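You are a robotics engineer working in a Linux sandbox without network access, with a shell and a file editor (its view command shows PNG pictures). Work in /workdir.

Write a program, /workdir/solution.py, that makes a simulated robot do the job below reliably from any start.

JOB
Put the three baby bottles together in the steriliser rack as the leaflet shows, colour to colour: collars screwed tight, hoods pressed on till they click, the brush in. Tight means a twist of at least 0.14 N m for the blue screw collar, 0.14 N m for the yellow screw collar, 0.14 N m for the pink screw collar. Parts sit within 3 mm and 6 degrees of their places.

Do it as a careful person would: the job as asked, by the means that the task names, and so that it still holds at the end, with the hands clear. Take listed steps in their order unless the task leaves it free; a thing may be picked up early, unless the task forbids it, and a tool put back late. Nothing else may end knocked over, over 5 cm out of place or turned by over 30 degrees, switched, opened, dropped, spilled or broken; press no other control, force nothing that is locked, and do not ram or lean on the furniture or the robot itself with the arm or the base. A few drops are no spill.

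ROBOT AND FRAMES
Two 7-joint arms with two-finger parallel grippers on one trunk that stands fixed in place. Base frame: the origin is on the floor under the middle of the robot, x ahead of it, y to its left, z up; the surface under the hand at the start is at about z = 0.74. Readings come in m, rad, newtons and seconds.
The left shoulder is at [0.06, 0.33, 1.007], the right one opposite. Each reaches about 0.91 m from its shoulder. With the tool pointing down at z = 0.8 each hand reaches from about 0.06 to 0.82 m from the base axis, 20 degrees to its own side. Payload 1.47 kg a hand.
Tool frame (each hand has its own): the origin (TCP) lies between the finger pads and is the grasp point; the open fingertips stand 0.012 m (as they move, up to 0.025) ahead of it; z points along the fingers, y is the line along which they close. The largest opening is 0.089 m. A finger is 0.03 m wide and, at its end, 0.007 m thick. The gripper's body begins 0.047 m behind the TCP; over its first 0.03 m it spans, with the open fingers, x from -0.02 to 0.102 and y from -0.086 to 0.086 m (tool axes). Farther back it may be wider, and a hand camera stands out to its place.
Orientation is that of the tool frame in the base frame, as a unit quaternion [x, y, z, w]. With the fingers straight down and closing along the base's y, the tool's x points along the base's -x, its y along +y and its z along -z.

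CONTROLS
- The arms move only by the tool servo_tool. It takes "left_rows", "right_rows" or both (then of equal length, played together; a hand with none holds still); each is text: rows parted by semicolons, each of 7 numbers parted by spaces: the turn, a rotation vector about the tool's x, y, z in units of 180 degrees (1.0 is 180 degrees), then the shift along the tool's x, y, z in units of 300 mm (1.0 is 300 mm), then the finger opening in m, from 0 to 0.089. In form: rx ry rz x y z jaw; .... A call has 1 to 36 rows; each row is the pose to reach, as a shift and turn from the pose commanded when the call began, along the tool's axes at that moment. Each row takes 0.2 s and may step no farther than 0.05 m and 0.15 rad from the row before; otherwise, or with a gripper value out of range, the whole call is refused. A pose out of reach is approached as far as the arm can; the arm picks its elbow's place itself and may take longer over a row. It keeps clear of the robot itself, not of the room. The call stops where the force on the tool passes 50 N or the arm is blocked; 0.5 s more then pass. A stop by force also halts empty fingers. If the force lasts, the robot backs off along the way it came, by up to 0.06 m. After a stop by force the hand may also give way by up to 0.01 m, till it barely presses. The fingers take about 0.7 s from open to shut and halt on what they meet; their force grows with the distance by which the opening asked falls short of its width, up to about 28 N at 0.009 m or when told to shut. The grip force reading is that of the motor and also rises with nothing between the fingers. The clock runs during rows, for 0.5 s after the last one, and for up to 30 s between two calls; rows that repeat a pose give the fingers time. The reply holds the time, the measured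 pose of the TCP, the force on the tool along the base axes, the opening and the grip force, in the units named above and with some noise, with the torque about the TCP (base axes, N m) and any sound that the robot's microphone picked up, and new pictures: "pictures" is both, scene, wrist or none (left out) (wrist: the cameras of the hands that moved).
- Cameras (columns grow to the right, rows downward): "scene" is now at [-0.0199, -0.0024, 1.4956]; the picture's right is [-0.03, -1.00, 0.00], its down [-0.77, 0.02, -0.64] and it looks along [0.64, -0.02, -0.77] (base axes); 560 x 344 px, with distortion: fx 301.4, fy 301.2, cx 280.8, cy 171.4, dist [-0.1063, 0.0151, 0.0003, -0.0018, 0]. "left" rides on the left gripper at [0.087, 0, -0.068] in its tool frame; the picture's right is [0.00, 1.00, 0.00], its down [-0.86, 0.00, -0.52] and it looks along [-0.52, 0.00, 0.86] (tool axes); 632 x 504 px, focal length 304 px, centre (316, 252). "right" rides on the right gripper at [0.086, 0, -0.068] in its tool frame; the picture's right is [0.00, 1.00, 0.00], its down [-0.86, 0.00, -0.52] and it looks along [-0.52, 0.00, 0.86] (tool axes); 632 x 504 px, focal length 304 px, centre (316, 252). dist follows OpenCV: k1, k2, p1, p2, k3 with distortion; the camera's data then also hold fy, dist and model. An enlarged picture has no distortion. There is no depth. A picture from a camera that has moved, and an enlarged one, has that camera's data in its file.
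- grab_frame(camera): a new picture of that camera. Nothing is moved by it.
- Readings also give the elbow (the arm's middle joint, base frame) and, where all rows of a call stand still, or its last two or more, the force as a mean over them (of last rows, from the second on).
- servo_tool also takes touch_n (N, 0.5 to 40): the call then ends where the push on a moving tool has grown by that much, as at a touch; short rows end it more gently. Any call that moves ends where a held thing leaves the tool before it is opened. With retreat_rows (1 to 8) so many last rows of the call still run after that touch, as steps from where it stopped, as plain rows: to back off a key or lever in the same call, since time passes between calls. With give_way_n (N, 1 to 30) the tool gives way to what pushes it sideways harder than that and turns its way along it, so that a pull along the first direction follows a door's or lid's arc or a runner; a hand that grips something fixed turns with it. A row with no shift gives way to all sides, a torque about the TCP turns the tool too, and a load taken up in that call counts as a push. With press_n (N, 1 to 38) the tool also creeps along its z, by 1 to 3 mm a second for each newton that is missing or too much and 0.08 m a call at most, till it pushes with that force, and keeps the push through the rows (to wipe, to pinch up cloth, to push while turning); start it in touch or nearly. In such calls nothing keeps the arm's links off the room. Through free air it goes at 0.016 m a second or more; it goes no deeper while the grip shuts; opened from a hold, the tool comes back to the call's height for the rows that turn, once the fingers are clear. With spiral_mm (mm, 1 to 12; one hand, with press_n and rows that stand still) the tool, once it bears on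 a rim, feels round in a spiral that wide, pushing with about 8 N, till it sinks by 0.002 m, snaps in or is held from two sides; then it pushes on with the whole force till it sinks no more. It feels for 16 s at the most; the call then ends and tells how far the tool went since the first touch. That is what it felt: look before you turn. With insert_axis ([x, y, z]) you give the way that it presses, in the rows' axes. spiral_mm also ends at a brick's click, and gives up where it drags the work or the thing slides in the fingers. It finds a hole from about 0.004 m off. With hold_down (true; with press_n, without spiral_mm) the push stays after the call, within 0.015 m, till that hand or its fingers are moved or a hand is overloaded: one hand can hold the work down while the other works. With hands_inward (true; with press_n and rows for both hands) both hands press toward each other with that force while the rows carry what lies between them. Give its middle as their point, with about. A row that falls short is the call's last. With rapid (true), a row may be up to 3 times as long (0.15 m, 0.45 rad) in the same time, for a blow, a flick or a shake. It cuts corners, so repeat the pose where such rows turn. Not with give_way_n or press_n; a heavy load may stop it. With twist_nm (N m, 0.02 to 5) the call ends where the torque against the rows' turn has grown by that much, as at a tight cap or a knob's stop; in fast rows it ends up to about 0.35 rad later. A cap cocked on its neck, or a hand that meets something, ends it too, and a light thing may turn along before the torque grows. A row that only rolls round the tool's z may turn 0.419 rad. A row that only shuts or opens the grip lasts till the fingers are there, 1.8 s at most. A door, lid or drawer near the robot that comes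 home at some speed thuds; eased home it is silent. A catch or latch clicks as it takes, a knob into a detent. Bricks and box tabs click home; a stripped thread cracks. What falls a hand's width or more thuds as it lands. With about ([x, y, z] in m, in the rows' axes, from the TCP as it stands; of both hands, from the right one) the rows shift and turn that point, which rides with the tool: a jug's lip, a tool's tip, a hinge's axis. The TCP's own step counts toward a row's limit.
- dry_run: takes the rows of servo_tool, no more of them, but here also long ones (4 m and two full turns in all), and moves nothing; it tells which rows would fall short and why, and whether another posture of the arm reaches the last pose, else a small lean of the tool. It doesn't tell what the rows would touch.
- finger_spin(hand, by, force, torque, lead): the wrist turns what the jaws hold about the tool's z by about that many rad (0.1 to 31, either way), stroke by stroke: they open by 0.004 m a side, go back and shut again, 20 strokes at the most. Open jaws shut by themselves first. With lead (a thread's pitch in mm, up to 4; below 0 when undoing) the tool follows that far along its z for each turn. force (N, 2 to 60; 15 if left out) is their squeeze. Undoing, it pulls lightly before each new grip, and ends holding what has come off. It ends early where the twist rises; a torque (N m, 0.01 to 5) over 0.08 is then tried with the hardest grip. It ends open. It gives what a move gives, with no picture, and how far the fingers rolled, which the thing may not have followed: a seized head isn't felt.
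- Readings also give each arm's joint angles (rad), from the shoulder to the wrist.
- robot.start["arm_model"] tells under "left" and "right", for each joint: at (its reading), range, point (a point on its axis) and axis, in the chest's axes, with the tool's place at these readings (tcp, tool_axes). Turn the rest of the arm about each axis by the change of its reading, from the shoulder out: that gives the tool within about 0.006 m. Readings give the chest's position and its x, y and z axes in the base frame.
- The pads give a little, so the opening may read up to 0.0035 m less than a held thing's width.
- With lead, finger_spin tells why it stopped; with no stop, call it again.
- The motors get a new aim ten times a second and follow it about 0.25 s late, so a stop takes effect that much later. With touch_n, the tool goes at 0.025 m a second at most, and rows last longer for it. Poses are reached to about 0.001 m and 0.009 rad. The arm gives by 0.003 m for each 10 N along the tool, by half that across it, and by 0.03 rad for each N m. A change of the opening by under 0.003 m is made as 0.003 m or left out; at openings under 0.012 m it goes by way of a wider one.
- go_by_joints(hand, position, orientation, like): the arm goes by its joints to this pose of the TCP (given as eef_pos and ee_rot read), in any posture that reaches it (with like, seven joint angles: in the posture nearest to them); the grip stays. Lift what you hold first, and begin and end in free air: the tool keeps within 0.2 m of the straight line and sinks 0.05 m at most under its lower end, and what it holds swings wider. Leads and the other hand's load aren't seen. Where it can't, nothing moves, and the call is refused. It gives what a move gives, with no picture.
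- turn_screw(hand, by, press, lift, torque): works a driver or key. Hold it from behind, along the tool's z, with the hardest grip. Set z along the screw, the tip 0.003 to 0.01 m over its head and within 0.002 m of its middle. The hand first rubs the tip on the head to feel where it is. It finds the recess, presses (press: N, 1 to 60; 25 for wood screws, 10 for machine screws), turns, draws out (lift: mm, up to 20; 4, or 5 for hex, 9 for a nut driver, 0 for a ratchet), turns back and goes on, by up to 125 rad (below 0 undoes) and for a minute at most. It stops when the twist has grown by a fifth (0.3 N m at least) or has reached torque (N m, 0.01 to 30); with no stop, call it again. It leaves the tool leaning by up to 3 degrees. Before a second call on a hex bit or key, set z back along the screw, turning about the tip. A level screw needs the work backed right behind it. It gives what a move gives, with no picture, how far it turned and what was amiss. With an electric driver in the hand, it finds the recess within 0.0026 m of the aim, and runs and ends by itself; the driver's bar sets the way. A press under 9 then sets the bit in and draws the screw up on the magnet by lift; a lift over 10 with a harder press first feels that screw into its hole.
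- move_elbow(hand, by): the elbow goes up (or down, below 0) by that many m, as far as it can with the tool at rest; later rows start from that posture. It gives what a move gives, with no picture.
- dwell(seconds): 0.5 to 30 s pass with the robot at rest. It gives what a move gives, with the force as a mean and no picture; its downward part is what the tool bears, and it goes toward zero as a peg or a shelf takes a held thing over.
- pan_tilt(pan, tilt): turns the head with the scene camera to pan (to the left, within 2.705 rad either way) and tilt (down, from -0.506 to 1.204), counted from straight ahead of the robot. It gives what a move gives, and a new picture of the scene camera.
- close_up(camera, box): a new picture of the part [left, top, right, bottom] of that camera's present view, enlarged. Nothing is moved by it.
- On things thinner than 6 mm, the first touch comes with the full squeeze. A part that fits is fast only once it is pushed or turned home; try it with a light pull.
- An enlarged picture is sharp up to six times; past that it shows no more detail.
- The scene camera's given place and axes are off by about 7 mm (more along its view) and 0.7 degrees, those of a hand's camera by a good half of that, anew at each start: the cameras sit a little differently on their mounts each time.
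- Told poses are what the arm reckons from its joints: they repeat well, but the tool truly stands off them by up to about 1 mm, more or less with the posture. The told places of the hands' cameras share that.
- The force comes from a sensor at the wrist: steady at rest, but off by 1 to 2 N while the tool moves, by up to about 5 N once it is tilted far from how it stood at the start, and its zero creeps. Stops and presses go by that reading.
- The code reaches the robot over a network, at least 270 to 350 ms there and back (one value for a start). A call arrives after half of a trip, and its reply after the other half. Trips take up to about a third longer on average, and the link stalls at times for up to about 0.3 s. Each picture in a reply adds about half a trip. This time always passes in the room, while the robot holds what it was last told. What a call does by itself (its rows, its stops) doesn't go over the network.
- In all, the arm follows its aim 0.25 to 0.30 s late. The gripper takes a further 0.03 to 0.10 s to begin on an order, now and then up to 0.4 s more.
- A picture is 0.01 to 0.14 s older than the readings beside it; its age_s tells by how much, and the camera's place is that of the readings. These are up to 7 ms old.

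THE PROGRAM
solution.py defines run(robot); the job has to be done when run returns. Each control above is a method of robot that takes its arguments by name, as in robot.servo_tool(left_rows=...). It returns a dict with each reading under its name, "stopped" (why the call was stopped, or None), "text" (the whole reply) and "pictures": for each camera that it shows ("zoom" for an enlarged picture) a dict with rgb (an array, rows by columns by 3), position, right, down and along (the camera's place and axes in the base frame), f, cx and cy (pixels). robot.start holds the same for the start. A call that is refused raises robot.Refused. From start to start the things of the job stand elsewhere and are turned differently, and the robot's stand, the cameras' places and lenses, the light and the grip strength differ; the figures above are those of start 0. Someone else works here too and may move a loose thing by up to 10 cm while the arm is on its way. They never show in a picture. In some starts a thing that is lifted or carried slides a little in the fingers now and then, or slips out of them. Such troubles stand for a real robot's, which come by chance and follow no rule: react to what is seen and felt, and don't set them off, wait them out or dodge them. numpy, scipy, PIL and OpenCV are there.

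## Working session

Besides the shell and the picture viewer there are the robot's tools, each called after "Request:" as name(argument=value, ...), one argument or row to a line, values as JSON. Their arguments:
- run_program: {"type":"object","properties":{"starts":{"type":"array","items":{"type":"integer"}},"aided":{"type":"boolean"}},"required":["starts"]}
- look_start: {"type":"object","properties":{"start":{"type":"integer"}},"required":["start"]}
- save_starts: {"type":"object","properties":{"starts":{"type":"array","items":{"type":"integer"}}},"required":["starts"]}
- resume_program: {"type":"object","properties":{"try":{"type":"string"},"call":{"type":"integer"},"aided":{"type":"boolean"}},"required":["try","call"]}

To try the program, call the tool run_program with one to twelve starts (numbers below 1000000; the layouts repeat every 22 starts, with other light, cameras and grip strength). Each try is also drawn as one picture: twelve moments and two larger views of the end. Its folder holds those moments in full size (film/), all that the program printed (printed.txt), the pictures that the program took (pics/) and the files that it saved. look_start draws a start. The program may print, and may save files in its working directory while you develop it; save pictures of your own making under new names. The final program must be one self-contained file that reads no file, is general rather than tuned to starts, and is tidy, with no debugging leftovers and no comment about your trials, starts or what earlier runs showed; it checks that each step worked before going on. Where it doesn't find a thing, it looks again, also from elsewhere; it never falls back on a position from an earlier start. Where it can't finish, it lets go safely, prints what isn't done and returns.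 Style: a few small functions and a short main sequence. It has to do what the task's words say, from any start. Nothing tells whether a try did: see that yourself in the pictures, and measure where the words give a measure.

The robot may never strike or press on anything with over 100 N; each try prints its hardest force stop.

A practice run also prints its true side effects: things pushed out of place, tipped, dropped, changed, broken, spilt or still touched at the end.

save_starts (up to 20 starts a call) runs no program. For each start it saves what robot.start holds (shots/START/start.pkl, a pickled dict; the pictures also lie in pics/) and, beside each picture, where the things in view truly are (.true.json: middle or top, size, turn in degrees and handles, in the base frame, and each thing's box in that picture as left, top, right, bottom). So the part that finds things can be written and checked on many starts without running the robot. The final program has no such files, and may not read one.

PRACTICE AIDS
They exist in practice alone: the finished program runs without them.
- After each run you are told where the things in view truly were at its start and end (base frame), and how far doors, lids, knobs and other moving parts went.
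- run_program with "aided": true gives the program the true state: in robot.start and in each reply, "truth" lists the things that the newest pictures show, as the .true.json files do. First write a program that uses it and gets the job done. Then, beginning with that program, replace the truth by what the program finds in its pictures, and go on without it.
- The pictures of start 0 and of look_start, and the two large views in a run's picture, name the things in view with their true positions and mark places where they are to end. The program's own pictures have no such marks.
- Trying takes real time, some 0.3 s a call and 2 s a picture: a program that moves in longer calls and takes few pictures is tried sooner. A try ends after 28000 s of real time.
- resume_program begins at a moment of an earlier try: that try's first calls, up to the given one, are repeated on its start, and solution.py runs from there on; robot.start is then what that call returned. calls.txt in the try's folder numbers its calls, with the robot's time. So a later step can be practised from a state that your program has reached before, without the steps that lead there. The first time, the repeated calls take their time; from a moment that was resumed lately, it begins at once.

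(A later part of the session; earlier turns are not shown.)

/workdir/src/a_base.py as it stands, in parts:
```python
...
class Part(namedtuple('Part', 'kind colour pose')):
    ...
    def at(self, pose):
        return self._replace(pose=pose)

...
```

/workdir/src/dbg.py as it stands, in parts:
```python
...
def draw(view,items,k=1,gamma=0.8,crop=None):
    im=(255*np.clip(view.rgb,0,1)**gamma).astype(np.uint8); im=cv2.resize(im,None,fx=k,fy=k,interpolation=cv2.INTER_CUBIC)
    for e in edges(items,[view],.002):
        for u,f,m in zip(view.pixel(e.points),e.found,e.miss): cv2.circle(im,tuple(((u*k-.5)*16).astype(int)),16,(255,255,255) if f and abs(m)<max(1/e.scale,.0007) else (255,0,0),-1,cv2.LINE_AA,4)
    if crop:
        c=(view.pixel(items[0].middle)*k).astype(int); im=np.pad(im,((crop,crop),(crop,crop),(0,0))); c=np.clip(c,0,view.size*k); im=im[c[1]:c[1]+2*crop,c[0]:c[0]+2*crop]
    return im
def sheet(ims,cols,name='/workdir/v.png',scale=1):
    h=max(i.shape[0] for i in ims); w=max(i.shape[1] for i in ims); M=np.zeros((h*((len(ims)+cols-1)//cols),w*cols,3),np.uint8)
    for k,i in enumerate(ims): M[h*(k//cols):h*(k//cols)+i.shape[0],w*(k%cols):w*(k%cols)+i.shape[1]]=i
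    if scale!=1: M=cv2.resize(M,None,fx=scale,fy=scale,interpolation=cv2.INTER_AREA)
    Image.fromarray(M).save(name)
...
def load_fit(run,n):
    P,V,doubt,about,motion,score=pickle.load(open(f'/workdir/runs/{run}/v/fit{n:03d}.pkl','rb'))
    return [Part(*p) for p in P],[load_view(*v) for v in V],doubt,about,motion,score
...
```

```bash
cd /workdir; ./sm 047; python3 dev/vents.py 047 teat
```

```text
--- runs/047_start45 refused 0 offposture 0 OOR 0
#135 TROUBLE the part does not sit in its place
#180 TROUBLE the teat has nothing to go onto
Not done: nothing
real 1980 s, sim 1408.6 s
--- runs/047_start46 refused 1 offposture 0 OOR 0
Not done: nothing
real 1812 s, sim 1264.0 s
--- runs/047_start50 refused 0 offposture 0 OOR 0
#71 TROUBLE the vent is not where it was
Not done: nothing
real 1952 s, sim 1301.9 s
--- runs/047_start53 refused 0 offposture 0 OOR 0
Not done: nothing
real 1816 s, sim 1251.9 s
--- runs/047_start54 refused 1 offposture 0 OOR 0
#15 TROUBLE stopped in row 3 (right hand): the held thing left the tool; the commanded pose is now the measured one
#68 TROUBLE the pink bottle had to be moved first
#178 TROUBLE the part does not sit in its place
Not done: nothing
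real 2104 s, sim 1487.2 s
--- runs/047_start55 refused 0 offposture 0 OOR 0
#134 TROUBLE the part does not sit in its place
#159 TROUBLE the teat is not where it was
Not done: nothing
real 2011 s, sim 1343.8 s
--- runs/047_start56 refused 0 offposture 0 OOR 0
#135 TROUBLE the part does not sit in its place
Not done: nothing
real 2038 s, sim 1395.9 s
--- runs/047_start57 refused 0 offposture 0 OOR 0
#51 TROUBLE the pink bottle had to be moved first
#192 TROUBLE the part does not sit in its place
#212 TROUBLE the teat had to be moved first
#292 TROUBLE the blue hood had to be moved first
Not done: nothing
real 2138 s, sim 1532.4 s
--- runs/047_start58 refused 0 offposture 0 OOR 0
#179 TROUBLE the part does not sit in its place
#199 TROUBLE the teat had to be moved first
Not done: nothing
real 1974 s, sim 1379.0 s
--- runs/047_start60 refused 0 offposture 0 OOR 4
#171 TROUBLE the fingers missed the teat
#252 TROUBLE the yellow hood had to be moved first
Not done: nothing
real 1935 s, sim 1359.6 s
--- runs/047_start62 refused 0 offposture 0 OOR 0
Not done: nothing
real 1870 s, sim 1270.1 s
--- runs/047_start66 refused 1 offposture 0 OOR 0
Not done: nothing
real 1850 s, sim 1273.3 s
47/45 y #157 src   0 l w30 sl  0 short 13.3 held[-0. -0.5] 0.2/0 rack[0.5 -1.1] -> 0.65 0.0/0 0.65 0.6/0 
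47/45 p #171 src  29 l w30 sl 46 short-127.0 held[0.7 -0.5] 0.1/3 rack[-0.6 -0.2] -> 0.44 11.8/3 0.69 0.0/0 !!
47/45 b #192 src  27 l w30 sl 45 short 15.1 held[-0.3 0.5] 0.2/1 rack[-0.2 1.] -> 0.84 0.0/0 0.87 5.0/0 
47/45 p #207 src 111 l w30 sl 99 short 13.1 held[-1.2 -0.] 0.6/3 rack[-2.5 -0.6] -> 0.77 0.0/0 0.75 1.8/0 
47/46 y #139 src   0 l w30 sl  1 short 13.1 held[0.7 -0.5] 0.6/1 rack[0.8 0.3] -> 0.64 0.1/0 0.67 1.5/0 
47/46 p #153 src   0 l w30 sl 15 short 12.7 held[0.3 -0.6] 0.2/0 rack[0.6 1.1] -> 0.67 0.0/0 0.59 27.9/0 
47/46 b #167 src  23 l w30 sl 32 short 13.3 held[0.7 0.2] 0.3/3 rack[1.1 1.2] -> 0.80 0.0/0 0.83 2.2/0 
47/50 y #149 src   0 l w30 sl  0 short 13.5 held[1.2 -0.2] 0.2/0 rack[0.2 -1.3] -> 0.61 0.1/0 0.62 2.5/0 
47/50 p #163 src  23 r w30 sl 20 short 13.7 held[0.2 -0.3] 0.2/2 rack[-0.3 -0.8] -> 0.73 0.1/0 0.75 1.2/0 
47/50 b #178 src  27 l w30 sl 32 short 13.9 held[0.4 -0.4] 0.3/2 rack[0.3 -0.6] -> 0.82 0.0/0 0.82 1.3/0 
47/53 y #138 src   0 l w30 sl  0 short 12.8 held[0.1 -0.3] 0.2/0 rack[0.7 -0.5] -> 0.39 0.0/0 0.46 6.6/0 
47/53 p #152 src   0 l w30 sl  0 short 13.0 held[0.7 -0.9] 0.1/4 rack[-0.1 -0.5] -> 0.64 0.1/0 0.69 1.3/0 
47/53 b #166 src   0 l w30 sl  5 short 11.7 held[-1.5 0.2] 0.3/5 rack[0.2 -0.2] -> 0.67 0.0/0 0.69 1.3/0 
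47/54 y #200 src   0 l w30 sl  0 short 13.4 held[0.7 -0.1] 0.3/0 rack[0.2 -0.1] -> 0.66 0.1/0 0.68 1.5/0 
47/54 p #214 src   0 l w30 sl 15 short 12.9 held[0.1 -0.5] 0.2/0 rack[0.1 0.1] -> 0.74 0.0/0 0.77 6.1/0 
47/54 b #228 src  27 l w30 sl 31 short 13.2 held[0.1 -0.4] 0.2/1 rack[0.3 0.3] -> 0.82 0.0/0 0.82 0.8/0 
47/55 p #168 src   0 l w30 sl  0 short 13.1 held[0.7 0.5] 0.3/1 rack[-0.3 -0.2] -> 0.60 0.1/0 0.62 1.4/0 
47/55 b #183 src  28 l w30 sl 31 short 13.4 held[-0.6 0.5] 0.3/2 rack[0.1 -0.5] -> 0.84 0.1/0 0.83 0.5/0 
47/55 y #197 src   0 l w30 sl 15 short 12.7 held[-0. 0.1] 0.3/1 rack[-0.4 -0.2] -> 0.84 0.0/0 0.87 4.5/0 
47/56 y #157 src   0 l w30 sl  0 short 13.1 held[-1.2 0.9] 0.4/5 rack[-0.1 -0.] -> 0.70 0.1/0 0.72 0.9/0 
47/56 p #172 src   0 l w30 sl 15 short 12.5 held[-0. -0.2] 0.2/0 rack[-0.8 0.8] -> 0.74 0.0/0 0.79 5.8/0 
47/56 b #186 src 111 l w30 sl101 short 12.8 held[-0.5 -0.4] 0.2/4 rack[-1.7 -1.2] -> 0.78 0.0/0 0.76 1.4/0 
47/57 y #150 src   0 l w30 sl  0 short 13.2 held[0.9 -0.1] 0.3/0 rack[0.6 0.1] -> 0.64 0.2/0 0.65 1.7/0 
47/57 p #164 src   0 l w30 sl  0 short 13.0 held[1. -0.3] 0.4/0 rack[0.7 0.] -> 0.57 0.0/0 0.59 2.0/0 
47/57 b #178 src  37 l w30 sl 54 short 13.6 held[-1.4 -1.7] 0.3/3 rack[1.1 0.9] -> 0.75 0.1/0 0.79 2.3/0 !!
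47/57 b #199 src 111 l w30 sl106 short  2.4 held[-0.4 -0.1] 113.8/111 rack[0.5 -0.1] -> 0.76 113.2/111 0.76 113.8/111 !!
47/57 b #219 src 111 l w30 sl 99 short 12.0 held[0.8 1.4] 0.5/2 rack[1.7 0.8] -> 0.50 0.0/0 0.51 2.1/0 
47/58 y #135 src  23 r w30 sl 14 short 14.3 held[-0.1 0.8] 0.3/3 rack[-0.1 -0.7] -> 0.81 0.0/0 0.85 5.7/0 
47/58 p #150 src   0 l w30 sl  0 short 13.2 held[0.6 -0.2] 0.1/0 rack[-0.1 -0.9] -> 0.64 0.1/0 0.64 1.6/0 
47/58 b #165 src  28 l w30 sl 52 short 13.8 held[-1.2 -1.7] 0.2/3 rack[0.7 -0.1] -> 0.80 0.1/0 0.80 2.0/0 !!
47/58 b #186 src 111 l w30 sl108 short  1.8 held[0.4 0.9] 116.2/115 rack[0.9 -0.] -> 0.81 115.9/115 0.82 116.4/115 !!
47/58 b #206 src 111 l w30 sl 99 short 11.8 held[-0.1 1.7] 0.6/3 rack[-0.7 -0.1] -> 0.67 0.0/0 0.66 1.2/0 
47/60 y #138 src   0 l w30 sl  0 short 12.9 held[0.5 -0.6] 0.1/0 rack[-0.7 -0.] -> 0.61 0.1/0 0.65 2.7/0 
47/60 p #152 src   0 l w30 sl  0 short 12.8 held[-0.2 -0.4] 0.3/1 rack[-0.7 0.7] -> 0.63 0.1/0 0.65 1.5/0 
47/60 b #181 src  22 l w30 sl 45 short 12.7 held[-0.4 -0.7] 0.4/2 rack[-0.1 -0.2] -> 0.83 0.0/0 0.83 0.2/0 
47/62 y #142 src   0 l w30 sl  0 short 11.3 held[0.3 -0.4] 0.2/1 rack[-0.3 0.7] -> 0.59 0.1/0 0.65 1.1/0 
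47/62 p #156 src   0 l w30 sl  0 short 12.9 held[0. 0.] 0.1/1 rack[0. 1.3] -> 0.58 0.1/0 0.60 1.3/0 
47/62 b #170 src   0 l w30 sl  0 short 13.2 held[0.2 -0.5] 0.2/0 rack[-0.6 0.5] -> 0.71 0.0/0 0.76 2.0/0 
47/66 y #142 src   0 l w30 sl  0 short 13.1 held[1. 0.3] 0.2/0 rack[0.6 -0.4] -> 0.66 0.1/0 0.67 2.0/0 
47/66 p #156 src   0 l w30 sl  0 short 12.3 held[0.4 0.7] 0.1/0 rack[0.4 0.1] -> 0.60 0.1/0 0.60 2.2/0 
47/66 b #170 src   0 l w30 sl  0 short 13.4 held[1. 0.1] 0.3/0 rack[0.3 -0.6] -> 0.65 0.1/0 0.66 1.8/0 
```

```bash
cd /workdir; ./t3 047_start45 108 192 150
```

```text
#108 {pic,l3,T6} p=[0.5433,-0.0416,0.9498] F=[-0.1,-0.3,-0.3] w=0.0274 
 fit108 vent n=2 was=0.85 score=0.85 d=[ 0.4 -0.2 1.1] rot=0.0 err=[-0.6 -0.3 0.7] tilt 0.0/0
#109 {l2,T6} p=[0.5432,-0.0425,0.9059] F=[-0.4,0.0,-0.4] w=0.0274 
#110 {l1} p=[0.5432,-0.0425,0.9063] F=[-0.4,0.0,-0.1] w=0.0173 
#111 {l7,T6} p=[0.544,-0.0425,0.9062] F=[-0.3,-0.1,0.5] w=0.0173 stopped in row 7: TOUCH
#112 {l1} p=[0.544,-0.0424,0.9061] F=[0.0,0.0,-0.3] w=0.0274 
#113 {pic,l7} p=[0.5436,-0.0427,1.0265] F=[-0.3,-0.2,-0.4] w=0.0274 
 fit109 vent n=1 was=0.49 score=0.82 d=[-1.5 -0.5 -1.3] rot=0.0 err=[-1.3 0.3 -1.3] tilt 0.0/0
 fit110 vent n=1 was=0.49 score=0.83 d=[ 0.1 -3. 1.6] rot=5.2 err=[ 0.3 -2.2 1.6] tilt 5.2/0
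 == vent blue #113
#114 go_by {left} p=[0.5418,0.4567,0.9039] F=[-0.2,-0.2,-0.1] w=0.0274 
#115 {pic,l2} p=[0.5422,0.4564,0.904] F=[0.0,-0.2,-0.1] w=0.05 
 fit111 vent n=1 was=0.20 score=0.72 d=[-2.3 -0.3 2.4] rot=2.8 err=[-0. -1.4 3.5] tilt 73.0/74
#116 {pic,l3,T6} p=[0.5394,0.4457,0.8339] F=[-0.3,0.0,-0.1] w=0.05 
 fit112 vent n=2 was=0.76 score=0.76 d=[ 0.1 -0.2 0.5] rot=1.0 err=[ 0.1 -1.6 4.1] tilt 74.0/74
#117 {l2,T6} p=[0.5422,0.4372,0.7855] F=[-0.4,0.0,-0.3] w=0.05 
#118 {l1} p=[0.5421,0.4374,0.7857] F=[-0.2,-0.1,-0.2] w=0.0385 
#119 {pic,l4} p=[0.5419,0.4373,0.8355] F=[-0.4,0.0,-0.5] w=0.0385 
 fit113 held vent n=1 was=0.53 score=0.79 d=[0.3 0.2 1.6] rot=0.6 err=[ 0.1 -0.8 1.2] tilt 73.6/74
 way left cost=1.8 w=0.040 slant=60 tilt=60 p=[0.5387 0.1417 0.8892]
#120 {l3} p=[0.5418,0.4375,0.96] F=[-0.1,0.1,-0.6] w=0.0385 
#121 go_by {left} p=[0.5219,0.1065,1.0103] F=[-0.3,0.0,-0.2] w=0.0385 
#122 {pic,l2} p=[0.5221,0.107,1.0104] F=[-0.2,0.2,-0.3] w=0.0385 
 fit117 held vent n=1 was=0.73 score=0.81 d=[0.6 1.6 0.1] rot=0.5 err=[-0.7 -1.4 0.4] tilt 0.5/3
 fit121 yellow bottle n=1 was=0.00 score=0.00 d=[0. 0. 0.] rot=0.0 err=[ 0.2 -0.2 0. ] tilt 0.0/0
#123 {pic,l3,T6} p=[0.5383,0.1409,0.958] F=[-0.2,-0.2,-0.2] w=0.0385 
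 fit122 held vent n=1 was=0.80 score=0.80 d=[0.2 0.6 0.1] rot=0.3 err=[-0.7 -0.2 -0. ] tilt 0.2/2
 fit126 yellow bottle n=2 was=0.17 score=0.56 d=[-0.4 -1.9 0.1] rot=0.0 err=[-0.2 -2.1 0.1] tilt 0.0/0
#124 {l1,T6} p=[0.5384,0.1384,0.958] F=[-0.1,0.0,-0.4] w=0.0385 
#125 {l2,T6} p=[0.5384,0.1382,0.8968] F=[-0.4,-0.2,0.8] w=0.0385 stopped in row 2: TOUCH
#126 {l1} p=[0.5382,0.1382,0.8967] F=[-0.3,-0.4,-0.2] w=0.05 
#127 {pic,l7} p=[0.508,0.0771,0.9781] F=[-0.1,0.1,-0.3] w=0.05 
 way left cost=0.9 w=0.017 slant=0 tilt=0 p=[0.5416 0.1469 0.905 ]
#128 go_by {left} p=[0.5419,0.1462,1.0249] F=[-0.3,-0.2,-0.1] w=0.05 
#129 {pic,l2} p=[0.542,0.1462,1.0249] F=[-0.3,-0.1,-0.2] w=0.0274 
 fit127 vent n=1 was=0.45 score=0.80 d=[1.3 1.1 0.2] rot=0.0 err=[-1. -0. 0.2] tilt 0.0/0
#130 {pic,l3,T6} p=[0.5427,0.1477,0.9502] F=[-0.2,-0.1,0.0] w=0.0274 
 fit128 vent n=2 was=0.87 score=0.89 d=[0.4 0.1 0.4] rot=0.0 err=[-0.7 0.1 0.6] tilt 0.0/0
#131 {l2,T6} p=[0.5428,0.1473,0.9053] F=[0.0,-0.1,0.0] w=0.0274 
#132 {l1} p=[0.5429,0.1474,0.9056] F=[0.1,-0.1,0.1] w=0.0173 
#133 {l7,T6} p=[0.5438,0.1477,0.9057] F=[-0.6,-0.1,0.6] w=0.0173 stopped in row 7: TOUCH
#134 {l1} p=[0.5439,0.1478,0.9057] F=[-0.3,-0.1,-0.3] w=0.0266 
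#135 {pic,l7} p=[0.5436,0.1493,1.0255] F=[-0.2,-0.4,-0.1] w=0.0266 
 fit129 vent n=1 was=0.43 score=0.78 d=[2.1 0.3 2.3] rot=0.0 err=[-0.3 -0.8 2.3] tilt 0.0/0
 fit130 vent n=1 was=0.43 score=0.80 d=[ 4.2 -2. 5.7] rot=5.8 err=[ 1.9 -3.2 5.7] tilt 5.8/0
 TROUBLE the part does not sit in its place
#136 go_by {left} p=[0.3,0.4622,1.06] F=[-0.4,-0.3,0.0] w=0.0266 
 fit131 vent n=4 was=0.73 score=0.89 d=[0.8 0.1 1.2] rot=0.1 err=[-0.1 -0. 1.2] tilt 0.1/0
 fit132 vent n=4 was=0.73 score=0.89 d=[ 1.1 -0.2 1.3] rot=1.2 err=[ 0.2 -0.3 1.3] tilt 1.2/0
 fit133 vent n=4 was=0.65 score=0.90 d=[0.3 1.4 1.5] rot=0.0 err=[-0.9 0.3 1.5] tilt 0.0/0
 fit134 vent n=4 was=0.65 score=0.90 d=[0. 1.4 1.5] rot=0.7 err=[-1.2 0.3 1.5] tilt 0.7/0
 survey #142 rack [0.5428 0.0529 0.76 ] 10 loose; 6 done
 == vent blue #142
#143 go_by {right} p=[0.2999,-0.3587,1.06] F=[0.0,-0.2,0.1] w=0.0889 
#144 go_by {left} p=[0.5447,0.1465,1.0266] F=[0.0,-0.1,0.0] w=0.0889 
#145 {pic,l2} p=[0.5447,0.147,1.0267] F=[-0.1,0.1,-0.2] w=0.0263 
 fit135 vent n=1 was=0.59 score=0.80 d=[ 0.7 1.2 -2.2] rot=5.9 err=[ 0.1 1.3 -0.4] tilt 6.2/0
#146 {pic,l3,T6} p=[0.5403,0.1396,0.9487] F=[-0.1,0.0,0.0] w=0.0263 
 fit136 vent n=2 was=0.70 score=0.83 d=[ 0.8 -1.6 2.3] rot=5.8 err=[ 0.9 -0.3 1.9] tilt 2.0/0
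#147 {l2,T6} p=[0.543,0.1481,0.9067] F=[0.0,-0.3,0.2] w=0.0263 
#148 {l1} p=[0.5431,0.148,0.907] F=[-0.1,-0.3,0.1] w=0.018 
#149 {pic,l4} p=[0.5435,0.148,0.9569] F=[-0.1,-0.4,-0.3] w=0.018 
 fit137 held vent n=1 was=0.65 score=0.82 d=[-1.7 0.4 -1.6] rot=1.5 err=[-0.3 -0. 0.2] tilt 0.7/0
 way left cost=0.1 w=0.017 slant=2 tilt=2 p=[0.5429 0.1482 0.9067]
#150 {l2} p=[0.5431,0.1481,1.0066] F=[-0.2,0.1,-0.5] w=0.018 
#151 go_by {left} p=[0.5422,0.1476,1.0506] F=[-0.2,-0.1,-0.1] w=0.018 
#152 {pic,l2} p=[0.5423,0.1476,1.0502] F=[-0.2,-0.1,-0.1] w=0.018 
 fit141 held vent n=1 was=0.78 score=0.79 d=[ 0. -0. 0.2] rot=0.0 err=[-0.9 -0.7 -0.3] tilt 0.1/1
 fit145 yellow bottle n=1 was=0.70 score=0.76 d=[ 0.5 -0.1 1.1] rot=0.0 err=[ 0.4 -1.2 1.1] tilt 0.0/0
#153 {pic,l3,T6} p=[0.5439,0.1486,0.9754] F=[-0.3,0.0,0.0] w=0.018 
 fit146 held vent n=1 was=0.75 score=0.75 d=[0.1 0. 0.1] rot=0.0 err=[-0.2 -0.7 -0. ] tilt 0.2/1
 fit150 yellow bottle n=2 was=0.67 score=0.71 d=[0.1 0.3 1.4] rot=0.0 err=[ 0.4 -0.9 1.4] tilt 0.0/0
#154 {l1,T6} p=[0.5439,0.1486,0.9755] F=[-0.4,-0.1,0.0] w=0.018 
#155 {l2,T6} p=[0.5442,0.1483,0.9072] F=[-0.2,0.0,0.5] w=0.018 stopped in row 2: TOUCH
#156 {l1} p=[0.5441,0.1482,0.9071] F=[-0.1,-0.1,-0.1] w=0.0284 
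#157 {pic,l7} p=[0.5424,0.1479,1.0268] F=[-0.1,-0.2,-0.3] w=0.0284 
 fit151 vent n=1 was=0.71 score=0.79 d=[ 0.4 -0.7 -0.2] rot=0.0 err=[-0.3 -1.6 -0.2] tilt 0.0/0
 fit152 vent n=1 was=0.71 score=0.80 d=[2.5 0.2 1.7] rot=4.8 err=[ 1.8 -0.7 1.7] tilt 4.9/0
 == teat yellow #157
#158 go_by {left} p=[0.6257,0.2618,0.9064] F=[-0.1,-0.2,-0.1] w=0.0284 
#159 {pic,l2} p=[0.6255,0.2627,0.9062] F=[-0.1,-0.2,-0.1] w=0.0396 
 fit153 teat n=1 was=0.55 score=0.55 d=[ 0.1 -0.2 -0. ] rot=0.0 err=[-0.4 -0.8 0.1] tilt 0.0/0
#160 {pic,l3,T6} p=[0.6255,0.2624,0.8305] F=[-0.2,0.1,0.0] w=0.0396 
 fit154 teat n=2 was=0.67 score=0.71 d=[0.3 0.4 0. ] rot=0.0 err=[-0.1 -0.5 0.1] tilt 0.0/0
#161 {l2,T6} p=[0.6255,0.2626,0.7849] F=[-0.2,0.2,0.1] w=0.0396 
#162 {l1} p=[0.6253,0.2626,0.786] F=[0.0,-0.1,0.1] w=0.0209 
#163 {pic,l4} p=[0.6259,0.2626,0.8357] F=[0.1,0.0,-0.4] w=0.0209 
 fit155 held teat n=1 was=0.58 score=0.58 d=[0.3 0.1 0.2] rot=0.1 err=[-0.4 -0.3 -0.1] tilt 0.2/0
 way left cost=0.0 w=0.030 slant=0 tilt=0 p=[0.5429 0.0536 0.9098]
#164 {l1} p=[0.6255,0.2628,0.8603] F=[0.1,0.0,-0.4] w=0.0209 
#165 go_by {left} p=[0.543,0.0533,1.0073] F=[-0.4,0.1,-0.2] w=0.0209 
#166 {pic,l2} p=[0.543,0.0532,1.0074] F=[0.1,-0.1,-0.2] w=0.0209 
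 fit159 held teat n=1 was=0.71 score=0.70 d=[ 0.1 0. -0. ] rot=0.1 err=[ 0.6 -0.3 0.6] tilt 0.2/0
 fit163 yellow bottle n=1 was=0.57 score=0.61 d=[ 0.2 -0.6 1.2] rot=0.0 err=[ 0.7 -1.5 1.2] tilt 0.0/0
#167 {pic,l3,T6} p=[0.543,0.0531,0.9325] F=[0.0,0.1,0.1] w=0.0209 
 fit164 held teat n=1 was=0.63 score=0.62 d=[ 0.4 -0.1 0.2] rot=0.1 err=[-0. -0.5 0.9] tilt 0.2/0
 fit168 yellow bottle n=2 was=0.51 score=0.63 d=[-0.2 0.4 1.1] rot=0.0 err=[ 0.5 -1.1 1.1] tilt 0.0/0
#168 {l1,T6} p=[0.5432,0.0528,0.9334] F=[0.1,0.0,0.1] w=0.0209 
#169 {l1,T6} p=[0.5444,0.0525,0.9231] F=[0.1,0.0,0.5] w=0.0209 stopped in row 1: TOUCH
#170 {l1} p=[0.5438,0.0522,0.9232] F=[0.0,0.0,-0.3] w=0.04 
#171 {pic,l7} p=[0.5478,0.0511,1.0428] F=[-0.1,0.1,-0.4] w=0.04 
 fit169 teat n=1 was=0.44 score=0.65 d=[0.7 1. 2.2] rot=0.0 err=[ 1.2 -1.1 2.2] tilt 0.0/0
 fit170 teat n=1 was=0.44 score=0.65 d=[1.7 0.5 4.5] rot=0.6 err=[ 2.1 -1.6 4.5] tilt 0.6/0
 == teat pink #171
#172 go_by {left} p=[0.7781,0.3842,0.8962] F=[-0.1,-0.2,0.1] w=0.04 
#173 {pic,l2} p=[0.7781,0.3834,0.8965] F=[0.0,-0.2,0.2] w=0.04 
 fit171 teat n=1 was=0.54 score=0.80 d=[ 0.3 1. -0.4] rot=2.6 err=[-0.6 -0.2 0.1] tilt 32.3/29
#174 {pic,l3,T6} p=[0.7867,0.3712,0.8245] F=[-0.2,-0.1,-0.2] w=0.04 
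 fit172 teat n=2 was=0.86 score=0.86 d=[-0. -0. -0.] rot=0.2 err=[-0.6 -0.2 0.1] tilt 32.1/29
#175 {l2,T6} p=[0.7928,0.3554,0.7824] F=[0.1,-0.2,-0.1] w=0.04 
#176 {l1} p=[0.7929,0.3553,0.7824] F=[0.0,-0.1,-0.1] w=0.0209 
#177 {pic,l4} p=[0.7929,0.3553,0.8325] F=[0.1,-0.1,-0.3] w=0.0209 
 fit173 held teat n=1 was=0.79 score=0.82 d=[ 0.3 -0.5 -0.4] rot=0.9 err=[-0.1 0. -0.5] tilt 33.0/30
 way left cost=0.9 w=0.030 slant=46 tilt=46 p=[ 0.5491 -0.0346 0.9094]
#178 {l2} p=[0.7749,0.3525,0.8821] F=[0.2,-0.2,-0.1] w=0.0209 
#179 go_by {left} p=[0.569,-0.0096,0.993] F=[0.1,-0.2,0.2] w=0.0209 
#180 {pic,l2} p=[0.5689,-0.0097,0.9931] F=[0.0,-0.2,-0.2] w=0.0209 
 fit177 held teat n=1 was=0.47 score=0.51 d=[ 0.5 0.7 -0.3] rot=0.0 err=[ 0.7 -0.5 -0.6] tilt 0.1/3
 fit181 yellow bottle n=1 was=0.42 score=0.69 d=[2.9 2.2 2.5] rot=0.0 err=[3.4 1.1 2.5] tilt 0.0/0
 TROUBLE the teat has nothing to go onto
 way left cost=2.1 w=0.030 slant=46 tilt=23 p=[0.792 0.3548 0.7833]
#181 go_by {left} p=[0.7734,0.3526,0.8835] F=[-0.3,-0.4,-0.3] w=0.0209 
#182 {l2} p=[0.7924,0.3547,0.8339] F=[-0.2,0.1,0.1] w=0.0209 
#183 {l2,T6} p=[0.7925,0.355,0.7823] F=[-0.9,0.0,4.4] w=0.0209 
#184 {l1} p=[0.7926,0.355,0.782] F=[-0.2,-0.1,-0.2] w=0.04 
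#185 {pic,l7} p=[0.7759,0.3821,0.8927] F=[-0.1,-0.1,-0.1] w=0.04 
#186 go_by {left} p=[0.3002,0.4622,1.0605] F=[0.0,0.0,-0.2] w=0.04 
 fit182 vent n=4 was=0.75 score=0.88 d=[ 0.8 -0.5 1.7] rot=0.1 err=[-0.2 -0.1 1.7] tilt 0.1/0
 fit183 vent n=4 was=0.75 score=0.87 d=[ 0.4 -0.3 1.7] rot=1.2 err=[-0.6 0.1 1.7] tilt 1.2/0
 fit184 teat n=4 was=0.60 score=0.74 d=[0.5 1.5 0.8] rot=0.1 err=[ 0.1 -0.1 0.8] tilt 0.1/0
 fit185 teat n=4 was=0.60 score=0.75 d=[0.5 1.5 0.9] rot=0.7 err=[ 0.2 -0.1 0.9] tilt 0.7/0
 fit186 vent n=4 was=0.57 score=0.94 d=[ 1.6 -0.4 1.8] rot=0.0 err=[-0.1 -1. 1.8] tilt 0.0/0
 fit187 vent n=4 was=0.57 score=0.94 d=[ 1.8 -0.3 1.8] rot=0.6 err=[ 0.2 -0.9 1.8] tilt 0.6/0
 survey #192 rack [0.5426 0.0534 0.76 ] 8 loose; 8 done
 == teat blue #192
```

```bash
cd /workdir; for r in 55:134 56:135 54:178; do ./t3 047_start${r%:*} $((${r#*:}-6)) $((${r#*:}+10)) 150 | grep -v "^#.*go_by"; echo; done
```

```text
#128 {pic,l2} p=[0.5427,0.2503,1.0253] F=[-0.3,-0.1,0.0] w=0.0274 
 fit127 vent n=1 was=0.18 score=0.76 d=[-1.7 -3.4 1.7] rot=0.0 err=[ 1. 2.2 -1.3] tilt 0.0/7
#129 {pic,l3,T6} p=[0.5412,0.2474,0.9512] F=[-0.1,-0.3,0.2] w=0.0274 
 fit128 vent n=2 was=0.80 score=0.84 d=[ 0.5 -0.1 1.4] rot=0.0 err=[1.5 2.1 0. ] tilt 0.0/7
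#130 {l2,T6} p=[0.5412,0.2474,0.9078] F=[-0.4,-0.4,0.4] w=0.0274 
#131 {l1} p=[0.5413,0.2474,0.9083] F=[-0.4,-0.3,0.6] w=0.0182 
#132 {l7,T6} p=[0.5427,0.2476,0.9073] F=[-0.3,0.7,3.8] w=0.0175 
#133 {l1} p=[0.5417,0.2475,0.9052] F=[-0.2,-0.4,0.1] w=0.0274 
#134 {pic,l7} p=[0.5412,0.2473,1.0252] F=[-0.2,-0.1,0.4] w=0.0274 
 fit129 vent n=1 was=0.27 score=0.82 d=[-0.1 -2.7 1.1] rot=0.0 err=[-0.5 -0.1 1.1] tilt 0.0/0
 fit130 vent n=1 was=0.27 score=0.84 d=[-0.4 -4.5 1.8] rot=5.1 err=[-0.7 -1.9 1.8] tilt 5.1/0
 TROUBLE the part does not sit in its place
 fit131 vent n=4 was=0.58 score=0.87 d=[-0.1 -0.8 2.4] rot=0.0 err=[0.1 0.6 2.4] tilt 0.0/0
 fit132 vent n=4 was=0.58 score=0.86 d=[ 0.5 -1.1 2.4] rot=1.7 err=[0.7 0.3 2.4] tilt 1.7/0
 fit133 vent n=4 was=0.66 score=0.84 d=[-0.4 -0.8 1.5] rot=0.0 err=[-0.5 0.6 1.5] tilt 0.0/0
 fit134 vent n=4 was=0.66 score=0.84 d=[ 0. -0.8 1.5] rot=1.0 err=[-0.1 0.6 1.5] tilt 1.0/0
 survey #141 rack [0.5429 0.1534 0.76 ] 10 loose; 6 done
 == vent blue #141
#144 {pic,l2} p=[0.5426,0.2471,1.0266] F=[0.1,-0.3,0.3] w=0.0262 
 fit135 vent n=1 was=0.71 score=0.79 d=[ 0.8 -0. -0. ] rot=0.0 err=[-0.1 -0.2 1.5] tilt 0.5/0

#129 {pic,l2} p=[0.5384,0.0515,1.0255] F=[0.4,-0.3,0.3] w=0.0272 
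 fit127 vent n=1 was=0.50 score=0.61 d=[ 2.4 -1. 2.2] rot=0.0 err=[ 2.8 -2.4 -0.8] tilt 0.0/12
#130 {pic,l3,T6} p=[0.5402,0.0511,0.9522] F=[0.3,-0.2,0.6] w=0.0272 
 fit128 vent n=2 was=0.58 score=0.74 d=[ 1.3 -0.5 3.8] rot=0.0 err=[ 4.1 -2.9 3.1] tilt 0.0/12
#131 {l2,T6} p=[0.5421,0.0497,0.9108] F=[0.5,-0.1,0.7] w=0.0272 
#132 {l1} p=[0.542,0.0498,0.9106] F=[0.4,-0.1,0.7] w=0.0172 
#133 {l7,T6} p=[0.5424,0.0496,0.9103] F=[0.2,0.7,3.8] w=0.0172 
#134 {l1} p=[0.5423,0.0497,0.9103] F=[0.3,0.1,0.0] w=0.0272 
#135 {pic,l7} p=[0.542,0.0504,1.0281] F=[0.8,0.0,-0.3] w=0.0272 
 fit129 vent n=1 was=0.24 score=0.75 d=[ 4.1 -1.1 6.2] rot=0.1 err=[ 2.5 -4.5 2.2] tilt 0.1/12
 fit130 vent n=1 was=0.24 score=0.86 d=[1.3 2. 7.1] rot=12.3 err=[-0.3 -1.4 3.1] tilt 12.4/12
 TROUBLE the part does not sit in its place
 fit131 vent n=4 was=0.73 score=0.94 d=[0.8 0.5 0.8] rot=0.1 err=[-0.1 0.3 0.8] tilt 0.1/0
 fit132 vent n=4 was=0.73 score=0.94 d=[1.4 0.8 0.8] rot=1.7 err=[0.5 0.6 0.8] tilt 1.7/0
 fit133 vent n=4 was=0.78 score=0.93 d=[-0.7 -0.1 1.4] rot=0.0 err=[ 0.3 -0.3 1.4] tilt 0.0/0
 fit134 vent n=4 was=0.78 score=0.93 d=[-0.6 -0. 1.4] rot=0.3 err=[ 0.4 -0.3 1.4] tilt 0.3/0
 survey #142 rack [ 0.543 -0.0462 0.76 ] 10 loose; 6 done
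 == vent blue #142
#145 {pic,r2} p=[0.5557,0.0305,1.0264] F=[-0.2,-0.2,0.9] w=0.0268 
 fit135 vent n=1 was=0.68 score=0.85 d=[1.7 0.5 1.5] rot=1.2 err=[1.2 0.4 2.4] tilt 12.8/12

#172 {pic,l2} p=[0.5423,0.1481,1.0251] F=[0.0,-0.1,0.4] w=0.0272 
 fit141 vent n=1 was=0.71 score=0.81 d=[ 0.3 -0. -1. ] rot=0.0 err=[-1.3 0.3 -1. ] tilt 0.0/0
#173 {pic,l3,T6} p=[0.5427,0.1488,0.949] F=[-0.2,0.2,0.7] w=0.0272 
 fit142 vent n=2 was=0.87 score=0.87 d=[ 0.5 -0.3 0.9] rot=0.0 err=[-0.8 -0. -0.1] tilt 0.0/0
#174 {l2,T6} p=[0.5434,0.1488,0.9044] F=[-0.3,0.3,0.1] w=0.0272 
#175 {l1} p=[0.5435,0.1488,0.9049] F=[-0.3,0.3,0.7] w=0.0173 
#176 {l7,T6} p=[0.5441,0.1484,0.9051] F=[-0.5,0.3,0.9] w=0.0173 stopped in row 7: TOUCH
#177 {l1} p=[0.5441,0.1486,0.905] F=[-0.4,0.6,0.2] w=0.0272 
#178 {pic,l7} p=[0.5436,0.149,1.0248] F=[-0.3,0.3,0.5] w=0.0272 
 fit143 vent n=1 was=0.73 score=0.81 d=[ 0.3 0.1 -1. ] rot=0.1 err=[-1.4 0.4 -1. ] tilt 0.1/0
 fit144 vent n=1 was=0.73 score=0.83 d=[ 3.7 -3.1 4.1] rot=7.4 err=[ 2.1 -2.7 4.1] tilt 7.4/0
 TROUBLE the part does not sit in its place
 fit145 vent n=4 was=0.74 score=0.91 d=[0.3 0.4 1.6] rot=0.1 err=[-1.5 0.3 1.6] tilt 0.1/0
 fit146 vent n=4 was=0.74 score=0.90 d=[1.5 0.1 2. ] rot=3.4 err=[-0.2 -0. 2. ] tilt 3.4/0
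 fit147 vent n=4 was=0.71 score=0.77 d=[-0.1 0.7 0.8] rot=0.0 err=[-0.6 -0.4 0.8] tilt 0.0/0
 fit148 vent n=4 was=0.71 score=0.77 d=[-2.6 0.7 0.9] rot=6.3 err=[-3.1 -0.5 0.9] tilt 6.4/0
 survey #185 rack [0.5435 0.0529 0.76 ] 10 loose; 6 done
 == vent blue #185
#188 {pic,l2} p=[0.5397,0.1516,1.0266] F=[-0.4,0.5,0.7] w=0.0265 
 fit149 vent n=1 was=0.80 score=0.83 d=[ 0.3 -0.4 1.8] rot=0.9 err=[ 1.1 -1.7 3.5] tilt 2.7/0
```

```bash
cd /workdir; ./t3 047_start58 165 186 170;  ./t3 047_start57 184 199 170; ls runs/047_start58/pics | head -5; ls runs/047_start58/v | grep -v fit | tr '\n' ' ' | cut -c1-100
```

```text
#165 {pic,l7} p=[0.5417,0.0583,1.0423] F=[-0.3,0.2,0.2] w=0.0399 
 fit165 teat n=1 was=0.54 score=0.64 d=[-0.9 0. -1. ] rot=0.1 err=[-2. 0.2 -1. ] tilt 0.1/0
 fit166 teat n=1 was=0.54 score=0.64 d=[-0.7 -0.1 -0.5] rot=1.6 err=[-1.8 -0. -0.5] tilt 1.6/0
 == teat blue #165
#166 go_by {left} p=[0.7487,0.5085,0.889] F=[0.0,-0.2,-0.2] w=0.0399 
#167 {pic,l2} p=[0.7488,0.5081,0.8893] F=[0.1,-0.2,-0.4] w=0.0399 
 fit167 teat n=1 was=0.30 score=0.82 d=[0.6 1.2 1.2] rot=1.3 err=[-0.4 0.3 0.3] tilt 29.2/28
#168 {pic,l3,T6} p=[0.7667,0.5007,0.8217] F=[-0.4,-0.1,-0.7] w=0.0399 
 fit168 teat n=2 was=0.81 score=0.87 d=[-1.4 0.4 0.9] rot=2.8 err=[-1.8 0.6 1.3] tilt 31.9/28
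#169 {l2,T6} p=[0.7889,0.4922,0.7837] F=[0.0,-0.2,-0.5] w=0.0399 
#170 {l1} p=[0.7889,0.4923,0.7835] F=[-0.3,0.0,-0.4] w=0.0213 
#171 {pic,l4} p=[0.789,0.4918,0.8339] F=[-0.5,-0.3,-0.5] w=0.0207 
 fit169 held teat n=1 was=0.58 score=0.64 d=[ 2.2 -0.5 -0.3] rot=7.8 err=[ 1.4 -0.6 -0.1] tilt 24.5/27
 way left cost=1.0 w=0.030 slant=52 tilt=52 p=[0.5502 0.2586 0.9089]
#172 {l2} p=[0.7717,0.4861,0.8833] F=[-0.2,-0.1,-0.3] w=0.0207 
#173 go_by {left} p=[0.5701,0.2883,0.9896] F=[-1.0,-1.0,0.5] w=0.0207 
#174 {pic,l2} p=[0.5699,0.2885,0.9888] F=[-1.1,-0.9,0.3] w=0.0207 
 fit173 held teat n=1 was=0.58 score=0.57 d=[0.1 0.3 0.4] rot=0.2 err=[-1.3 -0.8 1.3] tilt 0.1/3
 fit177 yellow bottle n=1 was=0.65 score=0.71 d=[1. 1.1 0.8] rot=0.0 err=[0.9 0.2 0.8] tilt 0.0/0
#175 {pic,l3,T6} p=[0.5514,0.2594,0.9313] F=[-1.0,-1.1,0.1] w=0.0207 
 fit178 held teat n=1 was=0.51 score=0.55 d=[-0.2 -0.5 0.5] rot=0.2 err=[-1.2 -1.7 0.9] tilt 0.2/3
 fit182 yellow bottle n=2 was=0.63 score=0.68 d=[-0.2 -0.3 0.3] rot=0.0 err=[ 0.7 -0.1 0.3] tilt 0.0/0
#176 {l1,T6} p=[0.5514,0.2596,0.9313] F=[-1.0,-1.2,0.1] w=0.0207 
#177 {l1,T6} p=[0.5512,0.2594,0.9227] F=[-1.1,-1.1,0.6] w=0.0207 stopped in row 1: TOUCH
#178 {l1} p=[0.5513,0.2598,0.9229] F=[-1.0,-1.1,0.7] w=0.0399 heard: thud
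#179 {pic,l7} p=[0.5868,0.3127,1.0119] F=[-1.0,-1.1,0.5] w=0.0399 
 fit183 teat n=1 was=0.00 score=0.00 d=[0. 0. 0.] rot=0.0 err=[-0.3 95.9 0. ] tilt 0.0/0
 fit184 teat n=1 was=0.00 score=0.00 d=[0. 0. 0.] rot=0.0 err=[-0.3 95.9 0. ] tilt 0.0/0
 fit185 vent n=1 was=0.30 score=0.80 d=[-0.5 -1.2 0.9] rot=0.1 err=[ 0.2 -0.3 0.9] tilt 0.1/0
 fit186 vent n=1 was=0.30 score=0.80 d=[ 0.5 -0. 1.5] rot=2.0 err=[1.3 0.9 1.5] tilt 2.0/0
 TROUBLE the part does not sit in its place
#180 go_by {left} p=[0.2999,0.5199,1.0598] F=[-0.2,0.0,0.5] w=0.0399 
 fit187 teat n=4 was=0.74 score=0.85 d=[-0.4 -0.1 1. ] rot=0.1 err=[-1.4 -0.2 1. ] tilt 0.1/0
 fit188 teat n=4 was=0.74 score=0.85 d=[-0.3 -0.1 1.1] rot=0.7 err=[-1.3 -0.1 1.1] tilt 0.7/0
 fit189 teat n=4 was=0.74 score=0.81 d=[ 0.5 -0.6 0.8] rot=0.2 err=[-1.1 -0.6 0.8] tilt 0.2/0
 fit190 teat n=4 was=0.74 score=0.81 d=[ 0.6 -0.6 0.8] rot=0.8 err=[-1. -0.6 0.8] tilt 0.8/0
 fit191 vent n=4 was=0.62 score=0.93 d=[ 0.6 -0.8 1.5] rot=0.1 err=[-0.5 -0.8 1.5] tilt 0.1/0
 fit192 vent n=4 was=0.62 score=0.93 d=[ 0.4 -0.6 1.5] rot=0.6 err=[-0.7 -0.7 1.5] tilt 0.6/0
 survey #186 rack [0.5424 0.153 0.76 ] 7 loose; 9 done
 == teat blue #186
 way left cost=0.9 w=0.030 slant=105 tilt=4 p=[0.5991 0.3282 0.786 ]
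#184 {pic,l4} p=[0.7912,0.3816,0.834] F=[-0.5,-0.2,0.8] w=0.0208 
 fit175 held teat n=1 was=0.49 score=0.52 d=[ 1.1 -0.7 -0.3] rot=5.4 err=[ 1.4 -1. -0.7] tilt 34.3/37
 way left cost=1.1 w=0.030 slant=54 tilt=54 p=[0.5505 0.1097 0.9089]
#185 {l2} p=[0.7735,0.378,0.8831] F=[-0.5,0.0,0.0] w=0.0208 
#186 go_by {left} p=[0.5727,0.1393,0.9876] F=[-0.4,-0.5,0.5] w=0.0208 
#187 {pic,l2} p=[0.5723,0.1392,0.9875] F=[-0.3,-0.6,0.5] w=0.0208 
 fit179 held teat n=1 was=0.53 score=0.58 d=[0.1 0.1 0.4] rot=0.2 err=[-1.3 -0.4 1. ] tilt 0.1/3
 fit183 yellow bottle n=1 was=0.67 score=0.71 d=[0.7 1.5 1.2] rot=0.0 err=[1.4 1.5 1.2] tilt 0.0/0
#188 {pic,l3,T6} p=[0.5514,0.1115,0.9307] F=[-0.6,-0.3,1.2] w=0.0208 
 fit184 held teat n=1 was=0.52 score=0.56 d=[-0.2 -0.5 0.1] rot=0.2 err=[-1.4 -1.7 1.3] tilt 0.3/3
 fit188 yellow bottle n=2 was=0.57 score=0.70 d=[-0.3 -0.6 0.5] rot=0.0 err=[1.1 0.9 0.5] tilt 0.0/0
#189 {l1,T6} p=[0.5515,0.1115,0.9308] F=[-0.5,-0.4,1.0] w=0.0208 
#190 {l1,T6} p=[0.5517,0.1115,0.9225] F=[-0.5,-0.5,0.8] w=0.0208 stopped in row 1: TOUCH
#191 {l1} p=[0.5518,0.1116,0.9225] F=[-0.5,-0.2,0.8] w=0.0399 
#192 {pic,l7} p=[0.5907,0.1634,1.0096] F=[-0.7,-0.3,0.8] w=0.0399 
 fit189 teat n=1 was=0.00 score=0.00 d=[0. 0. 0.] rot=0.0 err=[ 1.6 97.9 0. ] tilt 0.0/0
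 fit190 teat n=1 was=0.00 score=0.00 d=[0. 0. 0.] rot=0.0 err=[ 1.6 97.9 0. ] tilt 0.0/0
 fit191 vent n=1 was=0.24 score=0.75 d=[ 0.3 -0.2 2. ] rot=0.1 err=[0.8 1.7 2. ] tilt 0.1/0
 fit192 vent n=1 was=0.24 score=0.79 d=[1.7 1.1 2.7] rot=2.3 err=[2.3 3. 2.7] tilt 2.3/0
 TROUBLE the part does not sit in its place
#193 go_by {left} p=[0.2994,0.4142,1.0598] F=[-0.2,-0.2,0.4] w=0.0399 
 fit193 teat n=4 was=0.49 score=0.77 d=[ 1.7 -0.8 1.6] rot=0.1 err=[-1.1 0.8 1.6] tilt 0.1/0
 fit194 teat n=4 was=0.49 score=0.78 d=[ 1.6 -1.2 2. ] rot=1.3 err=[-1.2 0.4 2. ] tilt 1.3/0
 fit195 teat n=3 was=0.61 score=0.76 d=[-0.3 -1.5 0.7] rot=0.1 err=[-1.1 1.2 0.7] tilt 0.1/0
 fit196 teat n=3 was=0.61 score=0.76 d=[-0.3 -1.5 0.8] rot=0.6 err=[-1. 1.2 0.8] tilt 0.6/0
 fit197 vent n=4 was=0.63 score=0.86 d=[ 0.5 -0.5 1.4] rot=0.0 err=[-1.1 1.2 1.4] tilt 0.0/0
 fit198 vent n=4 was=0.63 score=0.86 d=[ 0.2 -0.4 1.4] rot=0.9 err=[-1.4 1.2 1.4] tilt 0.9/0
 survey #199 rack [0.5413 0.0057 0.76 ] 7 loose; 9 done
 == teat blue #199
 way left cost=1.4 w=0.030 slant=105 tilt=5 p=[0.5826 0.1827 0.7858]
000_left.json
000_left.png
000_right.json
000_right.png
000_scene.json
0000_1564.pkl 0000_1596.pkl 0001_1402.pkl 0001_2397.pkl 0002_4497.pkl 0002_602.pkl 0003_1799.pkl 000
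```

```bash
cd /workdir; src/py <<'E'
ims=[]
for run,n in [('047_start58',169),('047_start58',170),('047_start58',178),('047_start57',176),('047_start45',173),('047_start45',177)]:
    P,V,doubt,about,motion,score=load_fit(run,n); q=[p.at(motion@p.pose) for p in P]
    im=draw(V[-1],q,k=3,crop=210); cv2.putText(im,f'{run[-2:]} {n} {score:.2f}',(5,28),0,1,(255,255,0),2); ims.append(im)
sheet(ims,3)
E
```

```text
(no output)
```

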